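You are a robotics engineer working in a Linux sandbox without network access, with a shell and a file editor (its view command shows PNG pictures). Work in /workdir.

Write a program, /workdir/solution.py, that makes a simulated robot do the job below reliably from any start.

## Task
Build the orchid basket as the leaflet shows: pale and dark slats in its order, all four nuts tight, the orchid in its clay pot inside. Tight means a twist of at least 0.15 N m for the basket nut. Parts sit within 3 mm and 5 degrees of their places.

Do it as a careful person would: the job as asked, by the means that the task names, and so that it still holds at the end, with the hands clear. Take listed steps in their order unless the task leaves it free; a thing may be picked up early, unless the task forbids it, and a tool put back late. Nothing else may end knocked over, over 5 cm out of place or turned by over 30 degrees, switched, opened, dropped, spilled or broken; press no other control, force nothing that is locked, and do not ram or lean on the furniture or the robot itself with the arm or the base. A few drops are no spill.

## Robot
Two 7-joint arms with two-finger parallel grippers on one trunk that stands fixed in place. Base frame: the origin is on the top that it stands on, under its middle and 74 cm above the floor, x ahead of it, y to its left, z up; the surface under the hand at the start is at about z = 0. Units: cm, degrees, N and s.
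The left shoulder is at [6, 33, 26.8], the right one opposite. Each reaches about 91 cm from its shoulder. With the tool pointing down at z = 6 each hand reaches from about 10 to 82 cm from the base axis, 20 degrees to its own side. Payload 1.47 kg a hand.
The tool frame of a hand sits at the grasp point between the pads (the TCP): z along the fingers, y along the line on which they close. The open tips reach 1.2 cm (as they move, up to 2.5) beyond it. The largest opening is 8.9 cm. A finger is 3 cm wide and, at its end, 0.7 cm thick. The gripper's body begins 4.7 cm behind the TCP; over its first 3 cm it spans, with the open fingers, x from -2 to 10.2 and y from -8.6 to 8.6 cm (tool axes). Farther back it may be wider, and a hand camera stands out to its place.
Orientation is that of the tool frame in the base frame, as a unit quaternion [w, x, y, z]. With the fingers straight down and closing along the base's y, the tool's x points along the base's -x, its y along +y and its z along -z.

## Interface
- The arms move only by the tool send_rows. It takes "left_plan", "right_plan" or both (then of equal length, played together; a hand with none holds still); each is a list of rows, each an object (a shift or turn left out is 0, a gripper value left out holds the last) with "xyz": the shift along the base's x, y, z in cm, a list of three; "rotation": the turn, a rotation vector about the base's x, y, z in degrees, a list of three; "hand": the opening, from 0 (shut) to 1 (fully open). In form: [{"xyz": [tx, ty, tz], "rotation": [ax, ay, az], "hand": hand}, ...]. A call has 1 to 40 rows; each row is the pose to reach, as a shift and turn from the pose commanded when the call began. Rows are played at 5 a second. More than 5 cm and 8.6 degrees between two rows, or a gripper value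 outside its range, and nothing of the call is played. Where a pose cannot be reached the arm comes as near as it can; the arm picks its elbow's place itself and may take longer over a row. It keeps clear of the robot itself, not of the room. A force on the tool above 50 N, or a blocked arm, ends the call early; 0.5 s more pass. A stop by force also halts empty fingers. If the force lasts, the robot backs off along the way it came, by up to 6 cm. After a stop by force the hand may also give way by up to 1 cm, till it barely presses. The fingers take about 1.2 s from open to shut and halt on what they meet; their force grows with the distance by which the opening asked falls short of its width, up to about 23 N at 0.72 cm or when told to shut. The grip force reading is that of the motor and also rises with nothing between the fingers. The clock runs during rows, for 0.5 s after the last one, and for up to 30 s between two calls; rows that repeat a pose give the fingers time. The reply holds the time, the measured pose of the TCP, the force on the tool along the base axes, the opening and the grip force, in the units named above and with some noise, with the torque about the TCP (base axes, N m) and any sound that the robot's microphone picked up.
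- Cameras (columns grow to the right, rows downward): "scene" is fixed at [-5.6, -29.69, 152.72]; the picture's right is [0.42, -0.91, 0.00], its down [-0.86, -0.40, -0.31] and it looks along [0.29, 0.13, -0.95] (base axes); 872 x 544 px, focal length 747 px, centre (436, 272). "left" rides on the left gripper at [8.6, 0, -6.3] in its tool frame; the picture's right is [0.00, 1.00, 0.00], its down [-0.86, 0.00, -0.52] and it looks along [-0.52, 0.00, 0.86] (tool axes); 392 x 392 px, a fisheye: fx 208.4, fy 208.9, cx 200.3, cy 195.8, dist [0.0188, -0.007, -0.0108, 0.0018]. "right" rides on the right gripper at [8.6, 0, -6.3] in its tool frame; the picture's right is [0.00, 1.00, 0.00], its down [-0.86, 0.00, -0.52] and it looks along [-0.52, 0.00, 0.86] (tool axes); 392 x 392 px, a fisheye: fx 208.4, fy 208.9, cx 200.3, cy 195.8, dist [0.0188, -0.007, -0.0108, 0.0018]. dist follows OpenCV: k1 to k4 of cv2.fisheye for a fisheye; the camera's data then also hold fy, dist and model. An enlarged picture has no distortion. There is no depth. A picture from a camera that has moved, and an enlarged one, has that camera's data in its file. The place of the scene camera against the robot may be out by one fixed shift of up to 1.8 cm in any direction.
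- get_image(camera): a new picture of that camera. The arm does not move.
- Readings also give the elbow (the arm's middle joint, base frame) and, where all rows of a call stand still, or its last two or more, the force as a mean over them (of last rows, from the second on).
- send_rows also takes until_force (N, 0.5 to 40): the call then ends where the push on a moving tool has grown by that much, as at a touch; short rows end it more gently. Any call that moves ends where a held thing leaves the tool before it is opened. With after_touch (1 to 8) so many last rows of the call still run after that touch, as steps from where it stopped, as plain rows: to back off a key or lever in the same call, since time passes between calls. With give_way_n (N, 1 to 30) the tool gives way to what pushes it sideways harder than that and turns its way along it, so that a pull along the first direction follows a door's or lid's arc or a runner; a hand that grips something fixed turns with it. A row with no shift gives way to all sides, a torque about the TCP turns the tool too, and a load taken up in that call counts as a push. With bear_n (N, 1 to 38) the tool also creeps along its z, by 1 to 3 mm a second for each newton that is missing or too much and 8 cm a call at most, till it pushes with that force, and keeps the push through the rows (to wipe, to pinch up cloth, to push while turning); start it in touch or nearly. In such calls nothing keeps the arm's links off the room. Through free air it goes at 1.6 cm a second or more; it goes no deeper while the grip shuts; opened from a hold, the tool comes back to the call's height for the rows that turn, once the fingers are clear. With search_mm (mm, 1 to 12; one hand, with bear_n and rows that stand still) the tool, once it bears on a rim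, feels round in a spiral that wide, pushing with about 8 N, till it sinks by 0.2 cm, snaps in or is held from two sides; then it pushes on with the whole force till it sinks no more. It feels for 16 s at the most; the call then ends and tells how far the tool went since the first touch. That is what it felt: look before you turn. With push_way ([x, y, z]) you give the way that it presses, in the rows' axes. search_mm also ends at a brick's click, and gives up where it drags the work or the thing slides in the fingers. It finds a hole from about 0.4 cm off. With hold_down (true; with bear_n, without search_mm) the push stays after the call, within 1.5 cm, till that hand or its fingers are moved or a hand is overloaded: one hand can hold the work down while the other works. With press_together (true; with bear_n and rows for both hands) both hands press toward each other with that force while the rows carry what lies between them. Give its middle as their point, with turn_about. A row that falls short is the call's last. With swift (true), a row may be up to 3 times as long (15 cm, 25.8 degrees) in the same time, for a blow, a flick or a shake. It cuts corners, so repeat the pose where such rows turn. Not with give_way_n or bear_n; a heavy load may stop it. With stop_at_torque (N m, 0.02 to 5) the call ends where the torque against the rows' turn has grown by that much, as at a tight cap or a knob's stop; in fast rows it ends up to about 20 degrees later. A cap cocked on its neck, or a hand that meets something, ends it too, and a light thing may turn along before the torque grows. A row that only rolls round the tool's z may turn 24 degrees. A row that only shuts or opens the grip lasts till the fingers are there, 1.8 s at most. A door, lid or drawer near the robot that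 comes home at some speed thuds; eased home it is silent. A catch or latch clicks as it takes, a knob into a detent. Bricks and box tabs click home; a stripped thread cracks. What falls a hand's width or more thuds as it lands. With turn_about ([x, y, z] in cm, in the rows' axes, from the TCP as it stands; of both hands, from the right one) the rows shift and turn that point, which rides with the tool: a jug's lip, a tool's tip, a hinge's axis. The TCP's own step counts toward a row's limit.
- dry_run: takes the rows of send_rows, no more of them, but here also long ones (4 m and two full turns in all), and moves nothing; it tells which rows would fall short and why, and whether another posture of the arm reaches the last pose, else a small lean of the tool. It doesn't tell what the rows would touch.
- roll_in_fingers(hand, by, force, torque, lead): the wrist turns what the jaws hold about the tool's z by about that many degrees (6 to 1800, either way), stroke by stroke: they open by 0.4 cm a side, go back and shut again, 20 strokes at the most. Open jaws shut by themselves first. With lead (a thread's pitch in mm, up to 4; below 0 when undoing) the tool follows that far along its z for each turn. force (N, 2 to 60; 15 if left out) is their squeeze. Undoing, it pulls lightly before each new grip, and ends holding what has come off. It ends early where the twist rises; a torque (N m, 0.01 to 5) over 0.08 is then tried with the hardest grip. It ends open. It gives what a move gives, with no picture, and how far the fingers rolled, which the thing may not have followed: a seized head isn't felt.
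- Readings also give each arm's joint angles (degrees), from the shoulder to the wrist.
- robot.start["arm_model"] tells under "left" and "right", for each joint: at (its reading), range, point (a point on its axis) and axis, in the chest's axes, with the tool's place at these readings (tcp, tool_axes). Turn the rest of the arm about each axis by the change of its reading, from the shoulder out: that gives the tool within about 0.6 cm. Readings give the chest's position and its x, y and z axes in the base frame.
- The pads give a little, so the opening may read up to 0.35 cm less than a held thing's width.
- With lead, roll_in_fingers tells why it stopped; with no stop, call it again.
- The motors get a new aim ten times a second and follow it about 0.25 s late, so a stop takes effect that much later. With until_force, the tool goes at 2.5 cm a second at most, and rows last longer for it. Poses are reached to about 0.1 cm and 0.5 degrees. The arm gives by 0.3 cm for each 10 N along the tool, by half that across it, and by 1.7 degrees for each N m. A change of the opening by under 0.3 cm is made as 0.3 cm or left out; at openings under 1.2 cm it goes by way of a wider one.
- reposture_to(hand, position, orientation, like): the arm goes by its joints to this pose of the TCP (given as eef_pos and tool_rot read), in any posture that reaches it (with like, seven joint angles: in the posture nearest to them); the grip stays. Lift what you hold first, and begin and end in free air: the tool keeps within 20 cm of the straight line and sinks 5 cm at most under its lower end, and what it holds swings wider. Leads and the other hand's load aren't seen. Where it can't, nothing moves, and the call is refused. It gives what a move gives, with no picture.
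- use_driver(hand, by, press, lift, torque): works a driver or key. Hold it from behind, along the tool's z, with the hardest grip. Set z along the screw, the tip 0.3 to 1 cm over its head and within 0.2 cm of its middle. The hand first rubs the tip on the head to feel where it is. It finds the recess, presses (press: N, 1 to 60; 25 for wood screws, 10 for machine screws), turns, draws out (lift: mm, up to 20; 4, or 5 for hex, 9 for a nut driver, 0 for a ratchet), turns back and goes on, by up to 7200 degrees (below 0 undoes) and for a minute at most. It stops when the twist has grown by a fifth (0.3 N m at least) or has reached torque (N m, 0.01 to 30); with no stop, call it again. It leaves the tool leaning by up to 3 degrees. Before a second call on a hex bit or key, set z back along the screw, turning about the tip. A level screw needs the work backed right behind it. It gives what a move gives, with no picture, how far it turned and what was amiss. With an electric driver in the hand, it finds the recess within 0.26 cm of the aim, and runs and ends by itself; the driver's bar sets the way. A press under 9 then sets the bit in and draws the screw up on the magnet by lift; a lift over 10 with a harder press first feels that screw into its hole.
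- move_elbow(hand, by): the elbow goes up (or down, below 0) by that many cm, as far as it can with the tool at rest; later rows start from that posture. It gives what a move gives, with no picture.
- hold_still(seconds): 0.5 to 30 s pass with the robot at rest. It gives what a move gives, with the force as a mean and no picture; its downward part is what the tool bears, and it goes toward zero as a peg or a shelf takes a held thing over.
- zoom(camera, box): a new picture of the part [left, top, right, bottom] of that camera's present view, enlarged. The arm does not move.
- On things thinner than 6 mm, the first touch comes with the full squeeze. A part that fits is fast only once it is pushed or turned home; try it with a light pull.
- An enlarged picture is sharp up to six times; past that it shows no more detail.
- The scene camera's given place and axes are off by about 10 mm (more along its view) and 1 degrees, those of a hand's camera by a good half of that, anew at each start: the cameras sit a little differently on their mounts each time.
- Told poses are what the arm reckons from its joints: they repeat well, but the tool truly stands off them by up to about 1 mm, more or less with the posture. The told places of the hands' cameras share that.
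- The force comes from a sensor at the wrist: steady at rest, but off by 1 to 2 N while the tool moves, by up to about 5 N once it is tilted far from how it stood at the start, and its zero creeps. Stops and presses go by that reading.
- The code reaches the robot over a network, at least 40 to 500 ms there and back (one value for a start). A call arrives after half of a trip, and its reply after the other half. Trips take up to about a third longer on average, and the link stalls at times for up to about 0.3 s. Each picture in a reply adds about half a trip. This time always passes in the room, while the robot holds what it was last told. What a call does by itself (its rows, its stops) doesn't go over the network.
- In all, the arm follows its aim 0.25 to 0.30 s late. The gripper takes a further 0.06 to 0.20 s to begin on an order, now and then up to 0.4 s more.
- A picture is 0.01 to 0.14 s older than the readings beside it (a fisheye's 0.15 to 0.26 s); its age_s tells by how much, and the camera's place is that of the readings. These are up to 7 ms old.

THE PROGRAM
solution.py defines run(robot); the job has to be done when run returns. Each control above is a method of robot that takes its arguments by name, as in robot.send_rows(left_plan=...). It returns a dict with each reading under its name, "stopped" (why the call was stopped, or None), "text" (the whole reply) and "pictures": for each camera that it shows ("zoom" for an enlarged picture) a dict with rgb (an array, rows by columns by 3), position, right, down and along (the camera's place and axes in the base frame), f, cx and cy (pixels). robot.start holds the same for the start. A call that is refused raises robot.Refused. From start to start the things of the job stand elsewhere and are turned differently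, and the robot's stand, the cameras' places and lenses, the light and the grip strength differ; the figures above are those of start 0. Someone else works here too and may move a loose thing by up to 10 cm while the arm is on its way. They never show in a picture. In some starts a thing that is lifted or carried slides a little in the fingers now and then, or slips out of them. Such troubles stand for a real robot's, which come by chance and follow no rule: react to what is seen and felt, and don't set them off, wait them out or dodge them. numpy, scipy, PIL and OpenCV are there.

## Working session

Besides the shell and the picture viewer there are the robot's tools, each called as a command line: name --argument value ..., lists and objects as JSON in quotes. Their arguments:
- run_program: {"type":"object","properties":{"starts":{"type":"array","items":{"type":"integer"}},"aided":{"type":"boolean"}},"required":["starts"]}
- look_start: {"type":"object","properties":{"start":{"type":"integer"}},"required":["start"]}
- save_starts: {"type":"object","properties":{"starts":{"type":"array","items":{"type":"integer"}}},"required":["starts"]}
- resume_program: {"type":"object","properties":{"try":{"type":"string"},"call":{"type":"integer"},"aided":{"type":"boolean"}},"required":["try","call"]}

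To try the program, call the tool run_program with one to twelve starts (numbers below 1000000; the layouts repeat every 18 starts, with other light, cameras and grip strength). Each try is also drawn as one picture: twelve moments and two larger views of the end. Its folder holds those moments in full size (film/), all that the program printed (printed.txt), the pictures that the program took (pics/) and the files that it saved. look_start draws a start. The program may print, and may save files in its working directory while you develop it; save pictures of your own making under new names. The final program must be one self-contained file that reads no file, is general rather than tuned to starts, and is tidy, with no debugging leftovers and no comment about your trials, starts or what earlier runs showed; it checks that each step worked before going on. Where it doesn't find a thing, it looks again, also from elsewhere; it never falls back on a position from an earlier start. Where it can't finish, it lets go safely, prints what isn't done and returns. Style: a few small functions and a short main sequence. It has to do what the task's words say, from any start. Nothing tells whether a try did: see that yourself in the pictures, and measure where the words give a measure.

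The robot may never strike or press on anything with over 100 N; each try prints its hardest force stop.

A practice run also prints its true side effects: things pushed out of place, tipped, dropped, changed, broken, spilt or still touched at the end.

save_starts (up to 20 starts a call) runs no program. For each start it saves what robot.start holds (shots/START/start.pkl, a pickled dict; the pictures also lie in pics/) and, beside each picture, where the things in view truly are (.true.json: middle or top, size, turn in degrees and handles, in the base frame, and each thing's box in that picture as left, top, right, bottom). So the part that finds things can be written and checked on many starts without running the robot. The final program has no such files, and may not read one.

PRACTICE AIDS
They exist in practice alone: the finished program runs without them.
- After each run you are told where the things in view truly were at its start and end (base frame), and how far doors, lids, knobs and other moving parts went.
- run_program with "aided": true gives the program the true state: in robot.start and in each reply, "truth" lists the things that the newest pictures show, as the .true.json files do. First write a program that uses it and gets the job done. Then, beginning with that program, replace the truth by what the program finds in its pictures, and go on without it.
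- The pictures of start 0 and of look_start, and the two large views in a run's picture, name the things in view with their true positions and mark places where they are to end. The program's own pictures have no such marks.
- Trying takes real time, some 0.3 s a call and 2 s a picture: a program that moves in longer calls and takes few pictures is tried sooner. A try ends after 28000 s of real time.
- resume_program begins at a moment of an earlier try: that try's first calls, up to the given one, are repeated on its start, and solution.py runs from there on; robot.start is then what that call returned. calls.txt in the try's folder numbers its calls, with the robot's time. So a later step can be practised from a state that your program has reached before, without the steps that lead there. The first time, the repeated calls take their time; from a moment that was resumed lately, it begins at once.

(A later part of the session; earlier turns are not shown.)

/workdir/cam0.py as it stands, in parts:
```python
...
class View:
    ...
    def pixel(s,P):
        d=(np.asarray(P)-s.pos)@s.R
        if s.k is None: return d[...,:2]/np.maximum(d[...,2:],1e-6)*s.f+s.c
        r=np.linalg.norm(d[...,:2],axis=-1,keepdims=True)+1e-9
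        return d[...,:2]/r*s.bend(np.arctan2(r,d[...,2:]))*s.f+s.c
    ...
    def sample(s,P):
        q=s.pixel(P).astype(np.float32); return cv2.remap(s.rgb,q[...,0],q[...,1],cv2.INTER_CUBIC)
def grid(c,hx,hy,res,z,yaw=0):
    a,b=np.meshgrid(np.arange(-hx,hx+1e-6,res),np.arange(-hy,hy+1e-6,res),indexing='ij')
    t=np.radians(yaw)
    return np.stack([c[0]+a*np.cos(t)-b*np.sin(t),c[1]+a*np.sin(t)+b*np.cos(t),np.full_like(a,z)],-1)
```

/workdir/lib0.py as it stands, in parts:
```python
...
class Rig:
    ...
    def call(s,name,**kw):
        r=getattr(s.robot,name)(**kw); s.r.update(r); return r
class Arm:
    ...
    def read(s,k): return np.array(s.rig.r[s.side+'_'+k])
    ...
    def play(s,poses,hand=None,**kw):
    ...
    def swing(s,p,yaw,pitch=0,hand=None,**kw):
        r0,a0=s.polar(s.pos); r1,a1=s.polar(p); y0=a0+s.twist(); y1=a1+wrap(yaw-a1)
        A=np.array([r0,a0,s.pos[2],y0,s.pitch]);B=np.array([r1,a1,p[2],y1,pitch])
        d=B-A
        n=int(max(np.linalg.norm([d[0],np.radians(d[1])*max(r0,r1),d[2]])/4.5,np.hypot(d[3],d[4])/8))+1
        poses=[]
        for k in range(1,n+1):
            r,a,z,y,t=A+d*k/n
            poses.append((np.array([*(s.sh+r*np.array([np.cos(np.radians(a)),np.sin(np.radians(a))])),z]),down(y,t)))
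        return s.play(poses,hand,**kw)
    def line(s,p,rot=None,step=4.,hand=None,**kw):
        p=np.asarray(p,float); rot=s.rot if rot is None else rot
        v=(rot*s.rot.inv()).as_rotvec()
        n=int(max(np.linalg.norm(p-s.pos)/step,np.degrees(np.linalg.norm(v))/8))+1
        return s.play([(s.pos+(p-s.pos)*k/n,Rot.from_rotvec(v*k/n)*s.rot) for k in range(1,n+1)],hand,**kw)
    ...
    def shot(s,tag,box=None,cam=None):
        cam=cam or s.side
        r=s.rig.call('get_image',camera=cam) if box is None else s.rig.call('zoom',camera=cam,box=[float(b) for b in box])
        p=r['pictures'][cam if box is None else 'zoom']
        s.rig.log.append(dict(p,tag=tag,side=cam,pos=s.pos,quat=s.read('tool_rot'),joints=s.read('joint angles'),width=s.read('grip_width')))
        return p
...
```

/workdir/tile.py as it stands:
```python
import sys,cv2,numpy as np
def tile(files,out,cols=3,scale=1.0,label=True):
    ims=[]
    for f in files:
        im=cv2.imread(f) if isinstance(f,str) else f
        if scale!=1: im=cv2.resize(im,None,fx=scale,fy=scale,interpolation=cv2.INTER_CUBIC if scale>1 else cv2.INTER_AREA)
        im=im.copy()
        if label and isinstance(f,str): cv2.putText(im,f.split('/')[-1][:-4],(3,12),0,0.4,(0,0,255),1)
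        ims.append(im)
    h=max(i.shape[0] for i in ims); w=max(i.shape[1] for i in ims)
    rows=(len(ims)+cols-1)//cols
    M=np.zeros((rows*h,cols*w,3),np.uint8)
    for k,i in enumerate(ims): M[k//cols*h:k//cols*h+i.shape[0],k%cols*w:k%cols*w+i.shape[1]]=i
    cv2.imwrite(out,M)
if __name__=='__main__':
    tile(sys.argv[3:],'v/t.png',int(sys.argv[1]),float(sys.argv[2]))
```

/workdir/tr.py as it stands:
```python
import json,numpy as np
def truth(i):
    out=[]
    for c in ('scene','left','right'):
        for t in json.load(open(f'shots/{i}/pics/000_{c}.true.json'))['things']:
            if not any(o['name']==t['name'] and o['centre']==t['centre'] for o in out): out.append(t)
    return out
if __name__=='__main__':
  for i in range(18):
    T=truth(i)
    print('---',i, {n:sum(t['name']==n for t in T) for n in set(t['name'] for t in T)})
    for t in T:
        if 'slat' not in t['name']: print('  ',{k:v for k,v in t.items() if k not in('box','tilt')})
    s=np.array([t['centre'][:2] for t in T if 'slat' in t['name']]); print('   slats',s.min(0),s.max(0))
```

View /workdir/v/t.png

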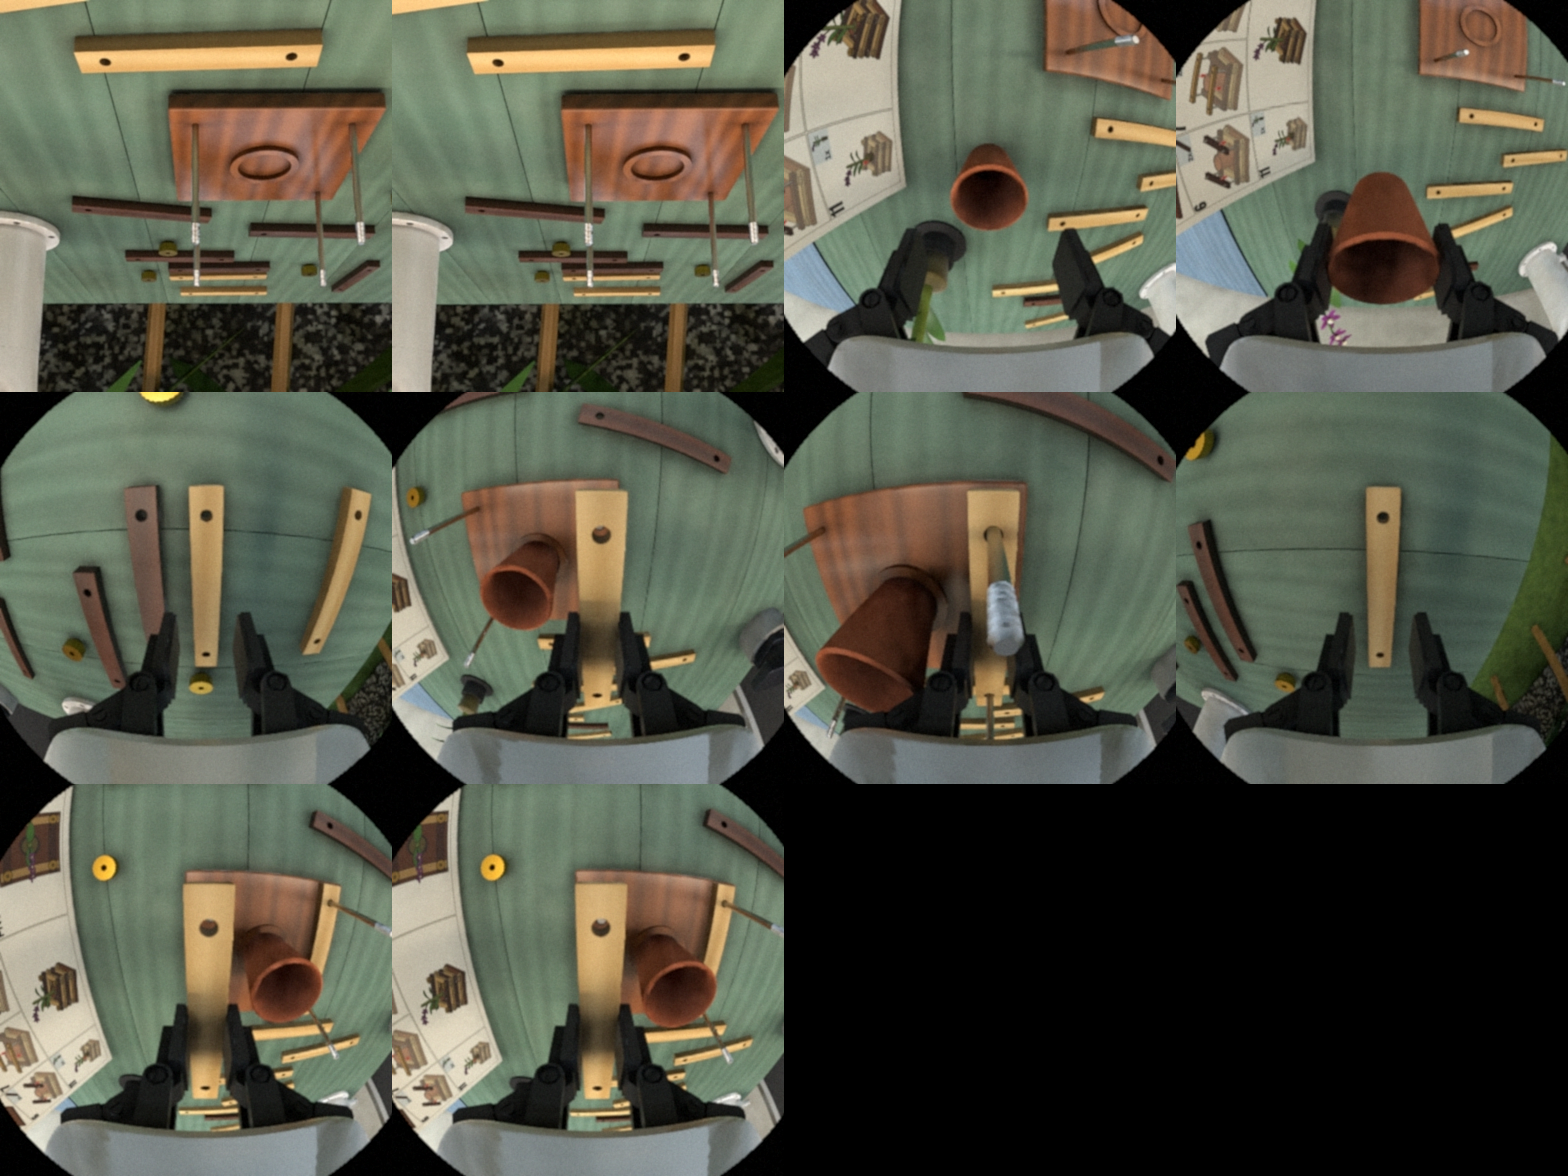

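View /workdir/v/t2.png

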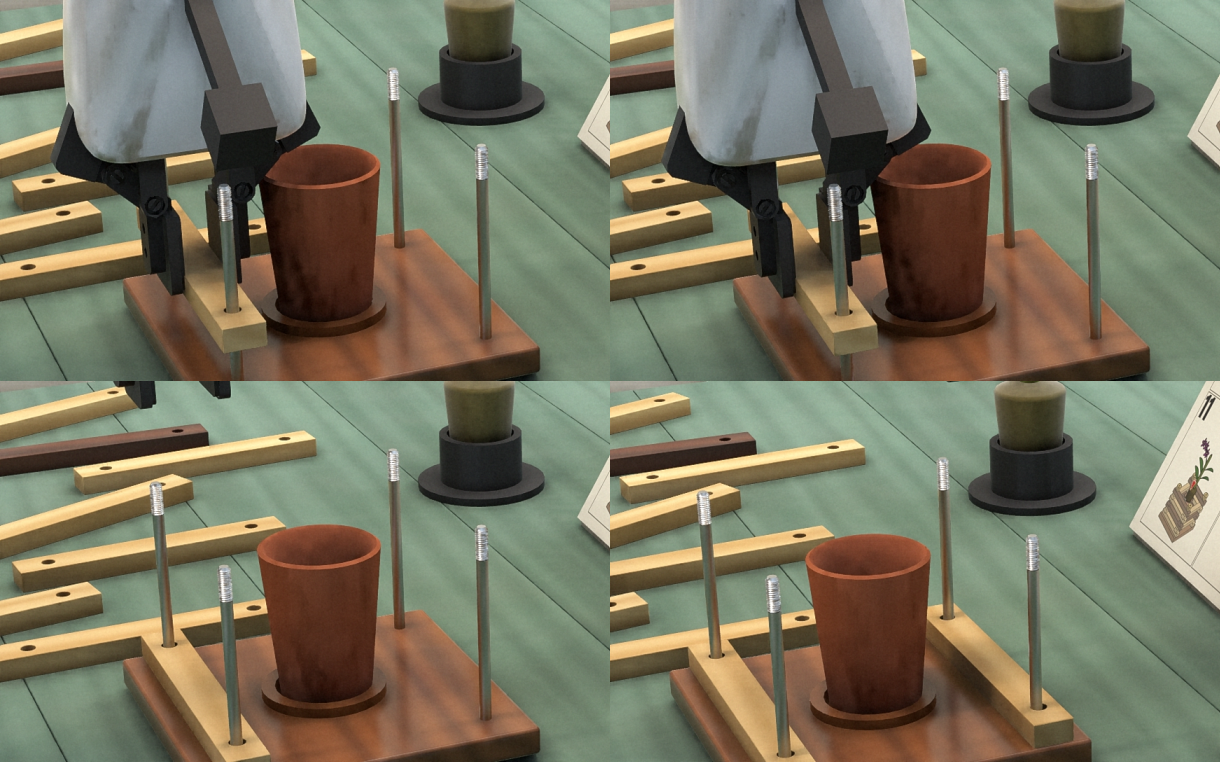

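```bash
cd /workdir
python3 - <<'E'
s=open('/workdir/lib0.py').read()
s=s.replace("""        n=int(max(np.linalg.norm([d[0],np.radians(d[1])*max(r0,r1),d[2]])/4.5,np.hypot(d[3],d[4])/8))+1
""","""        n=int(1.5*max(np.linalg.norm([d[0],np.radians(d[1])*max(r0,r1),d[2]])/10,np.hypot(d[3],d[4])/24))+2
        kw['swift']=True
""").replace("r,a,z,y,t=A+d*k/n","r,a,z,y,t=A+d*(3*(k/n)**2-2*(k/n)**3)").replace("return s.play(poses,hand,**kw)\n    def line","return s.play(poses+poses[-1:]*2,hand,**kw)\n    def line")
open('/workdir/lib0.py','w').write(s)
E
cat > exp4.py <<'E'
def run(robot):
    rig=Rig(robot); L=Arm(rig,'left'); R=Arm(rig,'right')
    for h in('left','right'): rig.log.append(dict(robot.start['pictures'][h],tag='start',side=h))
    R.swing([40,-33,36],0); R.shot('survey')
    L.swing([40,28,36],0); L.shot('survey')
    R.swing([38,-55,36],0); R.shot('survey')
    L.swing([42,3,36],0); L.shot('survey')
    L.swing([32,33,36],0); L.shot('survey')
    R.swing([42,-10,36],0); R.shot('survey')
    R.swing([32,-40,36],0)
    pickle.dump(rig.log,open('log.pkl','wb'))
    if abs(robot.start['left_eef_pos'][0]-35.74)<.05:
      for p in [(24,-38,2.7),(21,-38,2.7),(18,-38,2.7),(18,-38,12),(18,-38,25),(15,-38,25),(18,-20,2.7),(14,-12,8),(12,-6,8),(74,-33,2.7),(77,-33,2.7),(74,-33,14),(74,-33,25),(70,-33,25),(42,25,14)]:
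        for yaw in (0,90):
          d=np.array(p)-R.pos
          r=rig.call('dry_run',right_plan=[{'xyz':[d[0],d[1],0],'rotation':[0,0,yaw]},{'xyz':d.tolist(),'rotation':[0,0,yaw]}]); print(p,yaw,r['text'][:200])
E
cat lib0.py cam0.py exp4.py > solution.py
```

```text
(no output)
```

run_program --starts '[0,7,4]' --aided true

```text
start 0: the program ran to its end; ended at 27 s after 45 calls; force stops 0; side effects: none; picture: runs/008_start0/film.png
truly, at the start (base frame, cm): basket floor middle [36.0, -13.0, 5.7], turned -90.0 degrees; clay pot middle [44.6, 3.3, 3.8], turned -12.0 degrees; orchid middle [53.6, 20.1, 10.5], turned -62.0 degrees; pale basket slat middle [23.9, 0.2, 0.6], turned -13.0 degrees; pale basket slat middle [29.7, 7.2, 0.6], turned -3.0 degrees; pale basket slat middle [31.7, 13.2, 0.6], turned -178.0 degrees; pale basket slat middle [22.6, 37.9, 0.6], turned -85.0 degrees; dark basket slat middle [26.3, -26.7, 0.6], turned 2.0 degrees; dark basket slat middle [49.1, -15.1, 0.6], turned 96.0 degrees; dark basket slat middle [21.8, -37.8, 0.6], turned 30.0 degrees; dark basket slat middle [34.0, -65.4, 0.6], turned -147.0 degrees; pale basket slat middle [33.6, 18.9, 0.6], turned 3.0 degrees; pale basket slat middle [35.4, 25.3, 0.6], turned -6.0 degrees; pale basket slat middle [58.0, -45.5, 0.6], turned -65.0 degrees; pale basket slat middle [34.2, -57.3, 0.6], turned 1.0 degrees; dark basket slat middle [40.7, -42.6, 0.6], turned -60.0 degrees
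truly, at the end (base frame, cm): basket floor middle [36.0, -13.0, 5.7], turned -90.0 degrees; clay pot middle [44.6, 3.3, 3.8], turned -12.0 degrees; orchid middle [53.6, 20.1, 10.5], turned -62.0 degrees; pale basket slat middle [23.9, 0.2, 0.6], turned -13.0 degrees; pale basket slat middle [29.7, 7.2, 0.6], turned -3.0 degrees; pale basket slat middle [31.7, 13.2, 0.6], turned -178.0 degrees; pale basket slat middle [22.6, 37.9, 0.6], turned -85.0 degrees; dark basket slat middle [26.3, -26.7, 0.6], turned 2.0 degrees; dark basket slat middle [49.1, -15.1, 0.6], turned 96.0 degrees; dark basket slat middle [21.8, -37.8, 0.6], turned 30.0 degrees; dark basket slat middle [34.0, -65.4, 0.6], turned -147.0 degrees; pale basket slat middle [33.6, 18.9, 0.6], turned 3.0 degrees; pale basket slat middle [35.4, 25.3, 0.6], turned -6.0 degrees; pale basket slat middle [58.0, -45.5, 0.6], turned -65.0 degrees; pale basket slat middle [34.2, -57.3, 0.6], turned 1.0 degrees; dark basket slat middle [40.7, -42.6, 0.6], turned -60.0 degrees
reach
(18, -38, 25) 90 every row is in reach
(15, -38, 25) 0 every row is in reach
(15, -38, 25) 90 right hand would fall short: row 2 (row 2: the arm would meet the robot's body; short by 7.5 cm and 0.0 degrees; no clear posture reaches the last pose from here)
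(18, -20, 2.7) 0 every row is in reach
(18, -20, 2.7) 90 every row is in reach
(14, -12, 8) 0 every row is in reach
(14, -12, 8) 90 every row is in reach
(12, -6, 8) 0 every row is in reach
(12, -6, 8) 90 every row is in reach
(74, -33, 2.7) 0 right hand would fall short: row 1, 2 (row 1: the arm is stretched; short by 5.2 cm and 0.0 degrees; another posture of the arm reaches the last pose)
(74, -33, 2.7) 90 right hand would fall short: row 1, 2 (row 1: the arm is stretched; short by 5.2 cm and 11.0 degrees; another posture of the arm reaches the last pose)
(77, -33, 2.7) 0 right hand would fall short: row 1, 2 (row 1: the arm is stretched; short by 8.2 cm and 0.0 degrees; another posture of the arm reaches the last pose)
(77, -33, 2.7) 90 right hand would fall short: row 1, 2 (row 1: the arm is stretched; short by 8.2 cm and 16.0 degrees; another posture of the arm reaches the last pose)
(74, -33, 14) 0 right hand would fall short: row 1, 2 (row 1: the arm is stretched; short by 5.2 cm and 0.0 degrees; another posture of the arm reaches the last pose)
(74, -33, 14) 90 right hand would fall short: row 1, 2 (row 1: the arm is stretched; short by 5.2 cm and 11.0 degrees; another posture of the arm reaches the last pose)
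(74, -33, 25) 0 right hand would fall short: row 1, 2 (row 1: the arm is stretched; short by 5.2 cm and 0.0 degrees; another posture of the arm reaches the last pose)
(74, -33, 25) 90 right hand would fall short: row 1, 2 (row 1: the arm is stretched; short by 5.2 cm and 11.0 degrees; another posture of the arm reaches the last pose)
(70, -33, 25) 0 right hand would fall short: row 1 (row 1: the arm is stretched; short by 1.1 cm and 0.0 degrees; another posture of the arm reaches the last pose)
(70, -33, 25) 90 right hand would fall short: row 1 (row 1: the arm is stretched; short by 1.1 cm and 2.0 degrees; another posture of the arm reaches the last pose)
(42, 25, 14) 0 right hand would fall short: row 1, 2 (row 1: the arm is stretched; short by 5.8 cm and 0.0 degrees; another posture of the arm reaches the last pose)
(42, 25, 14) 90 right hand would fall short: row 1, 2 (row 1: the arm is stretched; short by 5.8 cm and 7.0 degrees; another posture of the arm reaches the last pose)

start 7: the program ran to its end; ended at 23 s after 15 calls; force stops 0; side effects: none; picture: runs/008_start7/film.png
truly, at the start (base frame, cm): basket floor middle [31.5, 23.4, 5.7], turned 106.0 degrees; clay pot middle [30.1, 44.0, 3.8], turned 173.0 degrees; orchid middle [45.0, 53.5, 10.5], turned -90.0 degrees; pale basket slat middle [20.4, 37.4, 0.6], turned 4.0 degrees; pale basket slat middle [57.4, 56.9, 0.6], turned -67.0 degrees; pale basket slat middle [49.0, 33.1, 0.6], turned 89.0 degrees; pale basket slat middle [26.6, 51.0, 0.6], turned 1.0 degrees; dark basket slat middle [25.9, 8.4, 0.6], turned -10.0 degrees; dark basket slat middle [23.9, 2.7, 0.6], turned -2.0 degrees; dark basket slat middle [29.0, -2.0, 0.6], turned -1.0 degrees; dark basket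 slat middle [29.0, -7.0, 0.6], turned 1.0 degrees; pale basket slat middle [32.4, 74.1, 0.6], turned 156.0 degrees; pale basket slat middle [30.6, 61.3, 0.6], turned 152.0 degrees; pale basket slat middle [35.0, -14.2, 0.6], turned 162.0 degrees; pale basket slat middle [37.3, -30.9, 0.6], turned -160.0 degrees; dark basket slat middle [12.3, -12.2, 0.6], turned 0.0 degrees
truly, at the end (base frame, cm): basket floor middle [31.5, 23.4, 5.7], turned 106.0 degrees; clay pot middle [30.1, 44.0, 3.8], turned 173.0 degrees; orchid middle [45.0, 53.5, 10.5], turned -90.0 degrees; pale basket slat middle [20.4, 37.4, 0.6], turned 4.0 degrees; pale basket slat middle [57.4, 56.9, 0.6], turned -67.0 degrees; pale basket slat middle [49.0, 33.1, 0.6], turned 89.0 degrees; pale basket slat middle [26.6, 51.0, 0.6], turned 1.0 degrees; dark basket slat middle [25.9, 8.4, 0.6], turned -10.0 degrees; dark basket slat middle [23.9, 2.7, 0.6], turned -2.0 degrees; dark basket slat middle [29.0, -2.0, 0.6], turned -1.0 degrees; dark basket slat middle [29.0, -7.0, 0.6], turned 1.0 degrees; pale basket slat middle [32.4, 74.1, 0.6], turned 156.0 degrees; pale basket slat middle [30.6, 61.3, 0.6], turned 152.0 degrees; pale basket slat middle [35.0, -14.2, 0.6], turned 162.0 degrees; pale basket slat middle [37.3, -30.9, 0.6], turned -160.0 degrees; dark basket slat middle [12.3, -12.2, 0.6], turned 0.0 degrees

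start 4: the program ran to its end; ended at 27 s after 15 calls; force stops 0; side effects: none; picture: runs/008_start4/film.png
truly, at the start (base frame, cm): basket floor middle [19.0, -15.7, 5.7], turned 119.0 degrees; clay pot middle [43.8, 3.1, 3.8], turned 56.0 degrees; orchid middle [44.9, 16.7, 10.5], turned -109.0 degrees; pale basket slat middle [29.8, 0.2, 0.6], turned 7.0 degrees; pale basket slat middle [28.9, 7.1, 0.6], turned 2.0 degrees; pale basket slat middle [25.8, 11.9, 0.6], turned 1.0 degrees; pale basket slat middle [21.7, 16.2, 0.6], turned -5.0 degrees; dark basket slat middle [37.5, -20.8, 0.6], turned -95.0 degrees; dark basket slat middle [28.4, -35.8, 0.6], turned -3.0 degrees; dark basket slat middle [49.0, -35.7, 0.6], turned 178.0 degrees; dark basket slat middle [22.1, -41.4, 0.6], turned -1.0 degrees; pale basket slat middle [18.3, 22.3, 0.6], turned -2.0 degrees; pale basket slat middle [24.2, 35.6, 0.6], turned 150.0 degrees; pale basket slat middle [33.5, -51.8, 0.6], turned 3.0 degrees; pale basket slat middle [22.1, -60.8, 0.6], turned 168.0 degrees; dark basket slat middle [30.0, -46.0, 0.6], turned -6.0 degrees
truly, at the end (base frame, cm): basket floor middle [19.0, -15.7, 5.7], turned 119.0 degrees; clay pot middle [43.8, 3.1, 3.8], turned 56.0 degrees; orchid middle [44.9, 16.7, 10.5], turned -109.0 degrees; pale basket slat middle [29.8, 0.2, 0.6], turned 7.0 degrees; pale basket slat middle [28.9, 7.1, 0.6], turned 2.0 degrees; pale basket slat middle [25.8, 11.9, 0.6], turned 1.0 degrees; pale basket slat middle [21.7, 16.2, 0.6], turned -5.0 degrees; dark basket slat middle [37.5, -20.8, 0.6], turned -95.0 degrees; dark basket slat middle [28.4, -35.8, 0.6], turned -3.0 degrees; dark basket slat middle [49.0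, -35.7, 0.6], turned 178.0 degrees; dark basket slat middle [22.1, -41.4, 0.6], turned -1.0 degrees; pale basket slat middle [18.3, 22.3, 0.6], turned -2.0 degrees; pale basket slat middle [24.2, 35.6, 0.6], turned 150.0 degrees; pale basket slat middle [33.5, -51.8, 0.6], turned 3.0 degrees; pale basket slat middle [22.1, -60.8, 0.6], turned 168.0 degrees; dark basket slat middle [30.0, -46.0, 0.6], turned -6.0 degrees
```

```bash
cd /workdir; ls -lt --time-style=full-iso runs/*/log.pkl | head -3; cat runs/008*/printed.txt
```

```text
-rw-r--r-- 1 agent agent  3693377 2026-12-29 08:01:14.381798499 +0000 runs/008_start4/log.pkl
-rw-r--r-- 1 agent agent  3693377 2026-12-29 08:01:09.926274205 +0000 runs/008_start0/log.pkl
-rw-r--r-- 1 agent agent  3693377 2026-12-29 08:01:06.765798841 +0000 runs/008_start7/log.pkl
(24, -38, 2.7) 0 every row is in reach
(24, -38, 2.7) 90 every row is in reach
(21, -38, 2.7) 0 right hand would fall short: row 2 (row 2: joint 2, 4 at its end (1 is at the shoulder); short by 4.4 cm and 0.0 degrees; another posture of the arm reaches the last pose)
(21, -38, 2.7) 90 right hand would fall short: row 2 (row 2: joint 2, 4 at its end (1 is at the shoulder); short by 4.4 cm and 0.0 degrees; no clear posture reaches the last pose from here; it does with the tool turned
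(18, -38, 2.7) 0 right hand would fall short: row 2 (row 2: the arm would meet the robot's body; short by 11.6 cm and 0.0 degrees; no clear posture reaches the last pose from here; it does with the tool turned by [15.
(18, -38, 2.7) 90 right hand would fall short: row 2 (row 2: the arm would meet the robot's body; short by 22.6 cm and 0.0 degrees; no clear posture reaches the last pose from here)
(18, -38, 12) 0 right hand would fall short: row 2 (row 2: the arm would meet the robot's body; short by 2.3 cm and 0.0 degrees; another posture of the arm reaches the last pose)
(18, -38, 12) 90 right hand would fall short: row 2 (row 2: the arm would meet the robot's body; short by 14.1 cm and 0.0 degrees; no clear posture reaches the last pose from here; it does with the tool turned by [0.0
(18, -38, 25) 0 every row is in reach
(18, -38, 25) 90 every row is in reach
(15, -38, 25) 0 every row is in reach
(15, -38, 25) 90 right hand would fall short: row 2 (row 2: the arm would meet the robot's body; short by 7.5 cm and 0.0 degrees; no clear posture reaches the last pose from here)
(18, -20, 2.7) 0 every row is in reach
(18, -20, 2.7) 90 every row is in reach
(14, -12, 8) 0 every row is in reach
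(14, -12, 8) 90 every row is in reach
(12, -6, 8) 0 every row is in reach
(12, -6, 8) 90 every row is in reach
(74, -33, 2.7) 0 right hand would fall short: row 1, 2 (row 1: the arm is stretched; short by 5.2 cm and 0.0 degrees; another posture of the arm reaches the last pose)
(74, -33, 2.7) 90 right hand would fall short: row 1, 2 (row 1: the arm is stretched; short by 5.2 cm and 11.0 degrees; another posture of the arm reaches the last pose)
(77, -33, 2.7) 0 right hand would fall short: row 1, 2 (row 1: the arm is stretched; short by 8.2 cm and 0.0 degrees; another posture of the arm reaches the last pose)
(77, -33, 2.7) 90 right hand would fall short: row 1, 2 (row 1: the arm is stretched; short by 8.2 cm and 16.0 degrees; another posture of the arm reaches the last pose)
(74, -33, 14) 0 right hand would fall short: row 1, 2 (row 1: the arm is stretched; short by 5.2 cm and 0.0 degrees; another posture of the arm reaches the last pose)
(74, -33, 14) 90 right hand would fall short: row 1, 2 (row 1: the arm is stretched; short by 5.2 cm and 11.0 degrees; another posture of the arm reaches the last pose)
(74, -33, 25) 0 right hand would fall short: row 1, 2 (row 1: the arm is stretched; short by 5.2 cm and 0.0 degrees; another posture of the arm reaches the last pose)
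(74, -33, 25) 90 right hand would fall short: row 1, 2 (row 1: the arm is stretched; short by 5.2 cm and 11.0 degrees; another posture of the arm reaches the last pose)
(70, -33, 25) 0 right hand would fall short: row 1 (row 1: the arm is stretched; short by 1.1 cm and 0.0 degrees; another posture of the arm reaches the last pose)
(70, -33, 25) 90 right hand would fall short: row 1 (row 1: the arm is stretched; short by 1.1 cm and 2.0 degrees; another posture of the arm reaches the last pose)
(42, 25, 14) 0 right hand would fall short: row 1, 2 (row 1: the arm is stretched; short by 5.8 cm and 0.0 degrees; another posture of the arm reaches the last pose)
(42, 25, 14) 90 right hand would fall short: row 1, 2 (row 1: the arm is stretched; short by 5.8 cm and 7.0 degrees; another posture of the arm reaches the last pose)
```

```bash
cd /workdir
cat > sv.py <<'E'
import pickle,sys
from cam0 import *
from tile import tile
ims=[]
for s in (0,7):
  log=pickle.load(open(f'runs/008_start{s}/log.pkl','rb'))
  G=grid((40,5),40,90,.25,1.2)[::-1,::-1]
  for p in (log[2],log[3],log[4],log[6]):
    ims.append(View(p).sample(G)[...,::-1])
tile(ims,'v/t.png',2,1)
E
python3 sv.py; python3 - <<'E'
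import sys; sys.path.insert(0,'/workdir')
import os; os.chdir('/workdir')
from tr import *
for i in range(18):
    o=[]
    for t in truth(i):
        c=np.array(t['centre'][:2]); r=[np.hypot(*(c-s)) for s in ([6,33],[6,-33])]
        if min(r)<21 or min(r)>56: o.append((t['name'][:5],t['centre'][:2],t['yaw'],np.round(r).tolist()))
    print(i,o)
E
```

```text
0 [('pale ', [22.6, 37.9], -85.0, [17.0, 73.0]), ('dark ', [21.8, -37.8], 30.0, [73.0, 17.0])]
1 []
2 [('pale ', [21.1, 26.7], -156.0, [16.0, 62.0])]
3 [('dark ', [23.3, -38.4], -174.0, [73.0, 18.0]), ('pale ', [63.9, -43.1], -6.0, [96.0, 59.0])]
4 [('dark ', [22.1, -41.4], -1.0, [76.0, 18.0]), ('pale ', [18.3, 22.3], -2.0, [16.0, 57.0]), ('pale ', [24.2, 35.6], 150.0, [18.0, 71.0])]
5 [('dark ', [23.9, -25.8], -13.0, [61.0, 19.0])]
6 [('dark ', [20.4, -18.1], 67.0, [53.0, 21.0])]
7 [('pale ', [20.4, 37.4], 4.0, [15.0, 72.0]), ('pale ', [57.4, 56.9], -67.0, [57.0, 104.0])]
8 [('pale ', [19.7, 36.4], -10.0, [14.0, 71.0])]
9 [('dark ', [23.4, -44.5], -6.0, [79.0, 21.0])]
10 []
11 []
12 [('dark ', [25.6, -29.2], 5.0, [65.0, 20.0]), ('pale ', [23.8, 37.9], 16.0, [18.0, 73.0]), ('dark ', [19.9, -37.8], 165.0, [72.0, 15.0])]
13 [('pale ', [24.9, 28.2], -15.0, [20.0, 64.0]), ('pale ', [23.5, 38.4], 157.0, [18.0, 74.0])]
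14 [('clay ', [64.4, 21.1], -161.0, [60.0, 80.0]), ('pale ', [24.3, 29.3], 8.0, [19.0, 65.0])]
15 [('pale ', [20.8, -45.3], 151.0, [80.0, 19.0])]
16 [('clay ', [59.7, 15.5], 107.0, [56.0, 72.0]), ('dark ', [21.2, -27.5], -11.0, [62.0, 16.0])]
17 [('pale ', [21.8, -29.5], 47.0, [64.0, 16.0])]
```

View /workdir/v/t.png

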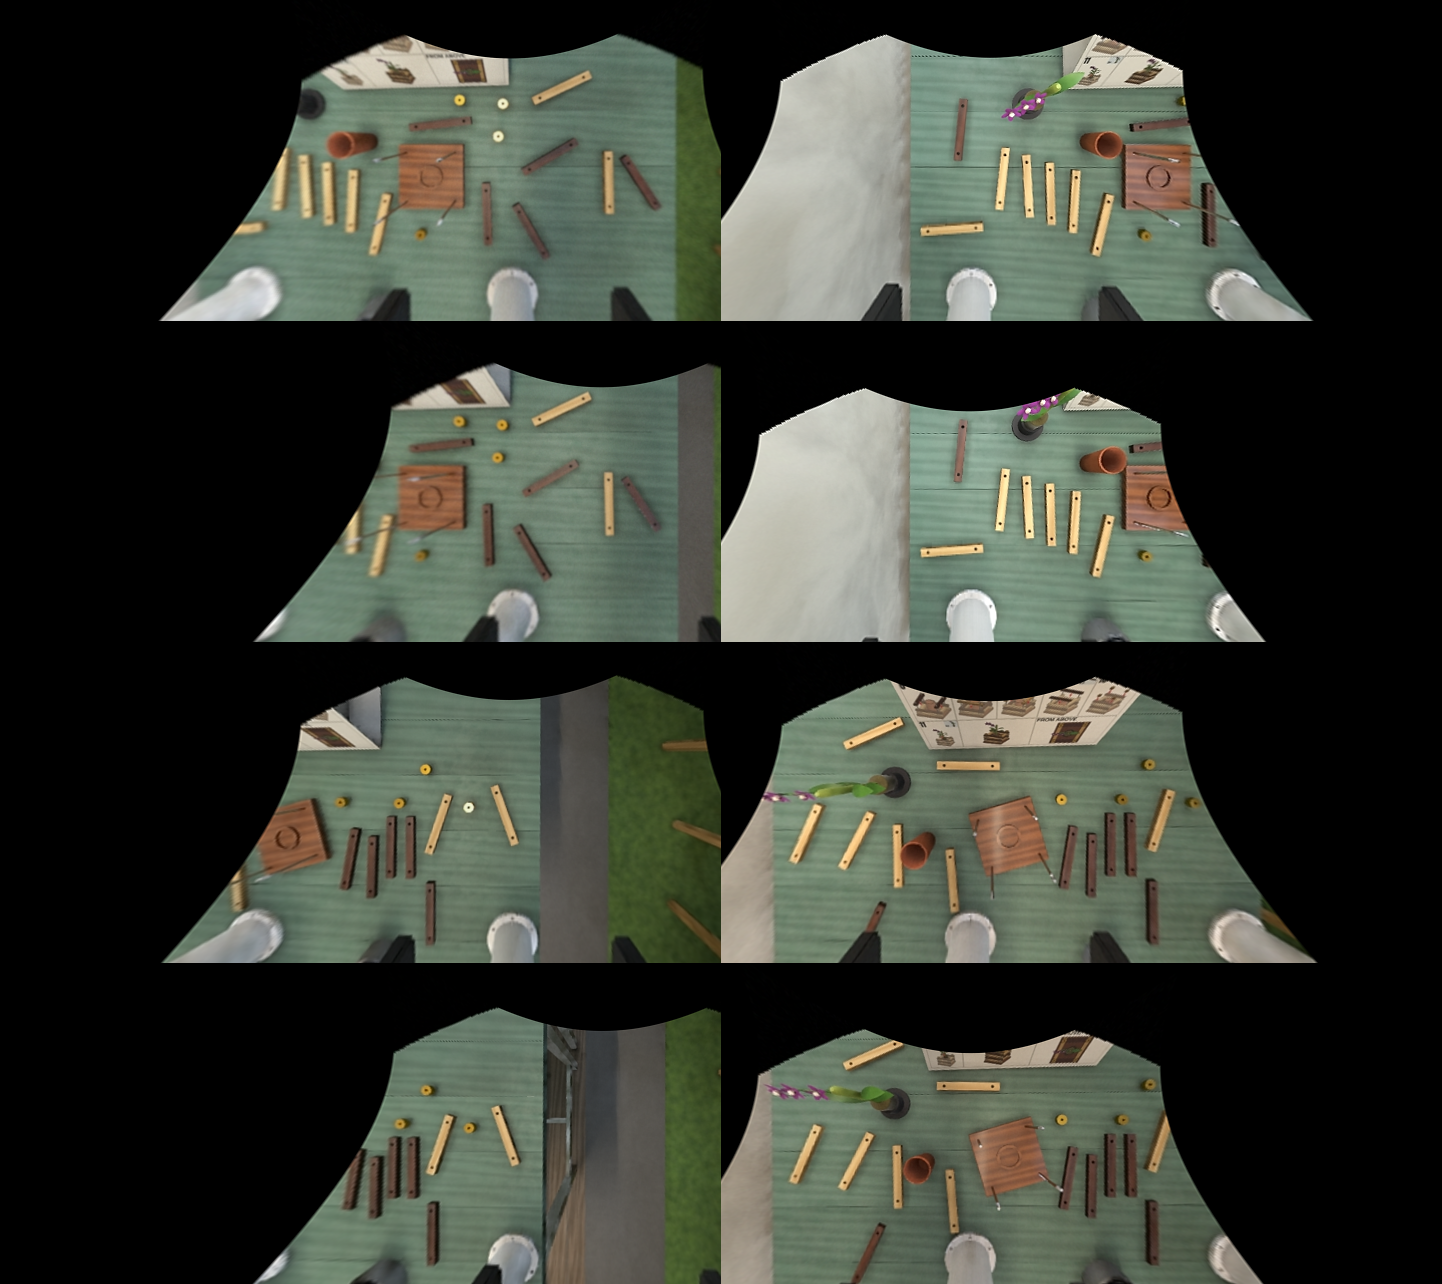

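```bash
cd /workdir; python3 - <<'E'
import pickle
from cam0 import *
np.set_printoptions(precision=1,suppress=True)
ims=[]
for s in (7,17,4):
    v=View(pickle.load(open(f'shots/{s}/start.pkl','rb'))['pictures']['scene'])
    y0=100 if s!=4 else 70
    for z in (0,-74):
        G=grid((0,y0-20),70,30,.25,z)[::-1,::-1]; im=v.sample(G)[...,::-1].copy()
        for k in range(0,241,40): cv2.putText(im,str(y0+10-k//4),(k,12),0,.35,(0,0,255),1); cv2.line(im,(k,14),(k,560),(0,0,255),1)
        ims.append(im)
from tile import tile
tile(ims,'v/t.png',6,1)
E
```

```text
(no output)
```

View /workdir/v/t.png

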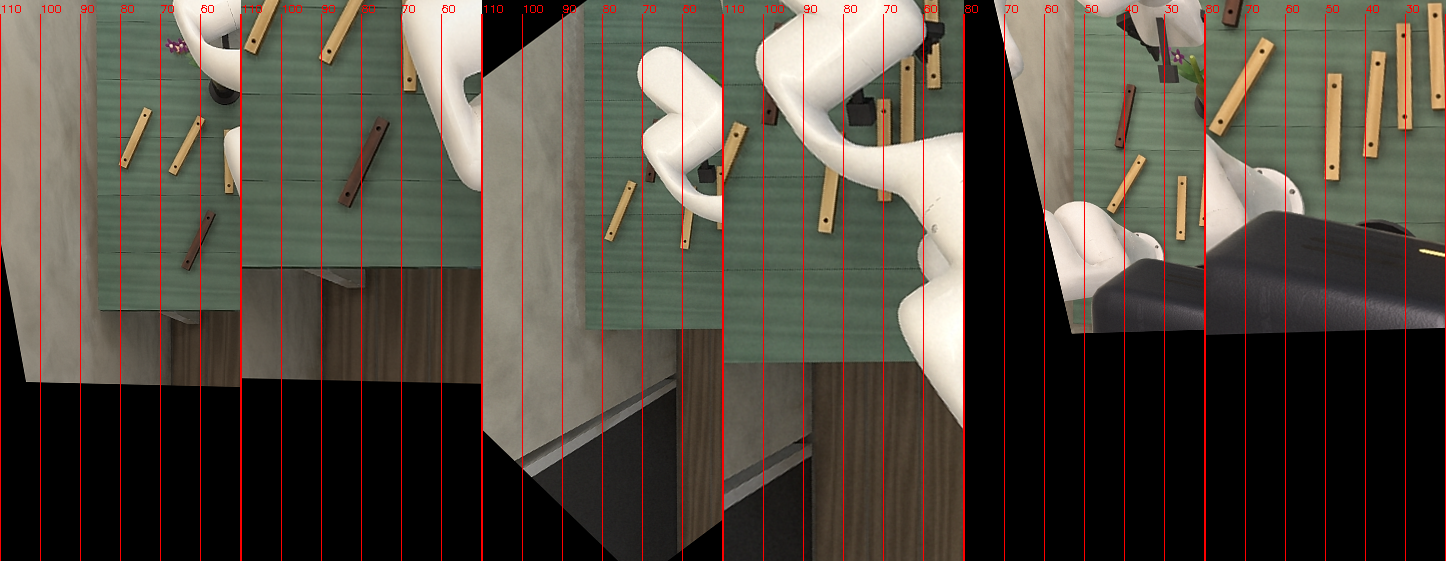

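```bash
cd /workdir
cat > col.py <<'E'
import pickle
from cam0 import *
from tr import truth
np.set_printoptions(precision=2,suppress=True,linewidth=150)
def tone(rgb):
    l=np.log(rgb.astype(np.float32)+8); return np.stack([l[...,0]-l[...,1],l[...,2]-l[...,1],l[...,1]],-1)
D={k:[] for k in('table','tabrel','pale','dark','bask','clay','leaf')}; edges=[]
for i in range(18):
    s=pickle.load(open(f'shots/{i}/start.pkl','rb')); T=truth(i)
    for h in('left','right'):
        v=View(s['pictures'][h]); t=tone(v.rgb); m=(t[...,0]<-.1)&(t[...,1]<-.03)&(t[...,1]>-.4)&(t[...,2]>3.8); ref=np.median(t[m],0); D['table'].append(ref)
        D['tabrel']+=list(t[m][::200]-ref)
        if h=='left':
            G=grid((45,60),6,35,.25,0); a=np.median(tone(v.sample(G))-ref,0); ok=(a[:,0]<.12); j=np.argmin(ok[40:])+40; edges.append(G[0,j,1])
        for o in T:
            k=o['name'][:4]
            if k not in D: continue
            hx,hy,z={'pale':(4,.3,1.2),'dark':(4,.3,1.2),'bask':(4.5,4.5,1.7),'clay':(1.5,1.5,7.5)}[k]
            G=grid(o['centre'],hx,hy,.3,z,o['yaw']); q=v.pixel(G).reshape(-1,2)
            if (np.hypot(*(q-196).T)>185).any() or q[:,1].max()>225: continue
            D[k].append(np.median(tone(v.sample(G)).reshape(-1,3),0)-ref)
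for k,d in D.items():
    if d: print(k,len(d)); print(np.percentile(d,[1,10,50,90,99],axis=0).T)
print(edges)
E
python3 col.py
```

```text
table 36
[[-0.21 -0.2  -0.16 -0.13 -0.12]
 [-0.19 -0.18 -0.15 -0.12 -0.11]
 [ 4.62  4.77  4.88  4.96  5.05]]
tabrel 10659
[[-0.06 -0.03  0.    0.03  0.06]
 [-0.09 -0.02  0.    0.02  0.05]
 [-0.46 -0.17  0.    0.13  0.21]]
pale 127
[[ 0.14  0.28  0.34  0.36  0.38]
 [-0.28 -0.24 -0.2  -0.18 -0.1 ]
 [-0.45  0.12  0.39  0.47  0.51]]
dark 87
[[ 0.07  0.31  0.41  0.45  0.48]
 [-0.02  0.    0.03  0.08  0.11]
 [-0.75 -0.66 -0.44 -0.24 -0.11]]
bask 21
[[ 0.45  0.46  0.5   0.53  0.54]
 [-0.15 -0.14 -0.1  -0.01  0.02]
 [-0.3  -0.25 -0.15 -0.11 -0.08]]
clay 27
[[ 0.63  0.74  0.75  0.77  0.78]
 [-0.24 -0.24 -0.2  -0.18 -0.16]
 [-1.29 -1.1  -0.91 -0.53 -0.49]]
[np.float64(35.75), np.float64(35.25), np.float64(38.0), np.float64(44.5), np.float64(35.5), np.float64(49.5), np.float64(49.75), np.float64(49.75), np.float64(48.5), np.float64(46.75), np.float64(35.0), np.float64(44.25), np.float64(40.0), np.float64(54.0), np.float64(48.5), np.float64(36.25), np.float64(50.0), np.float64(40.75)]
```

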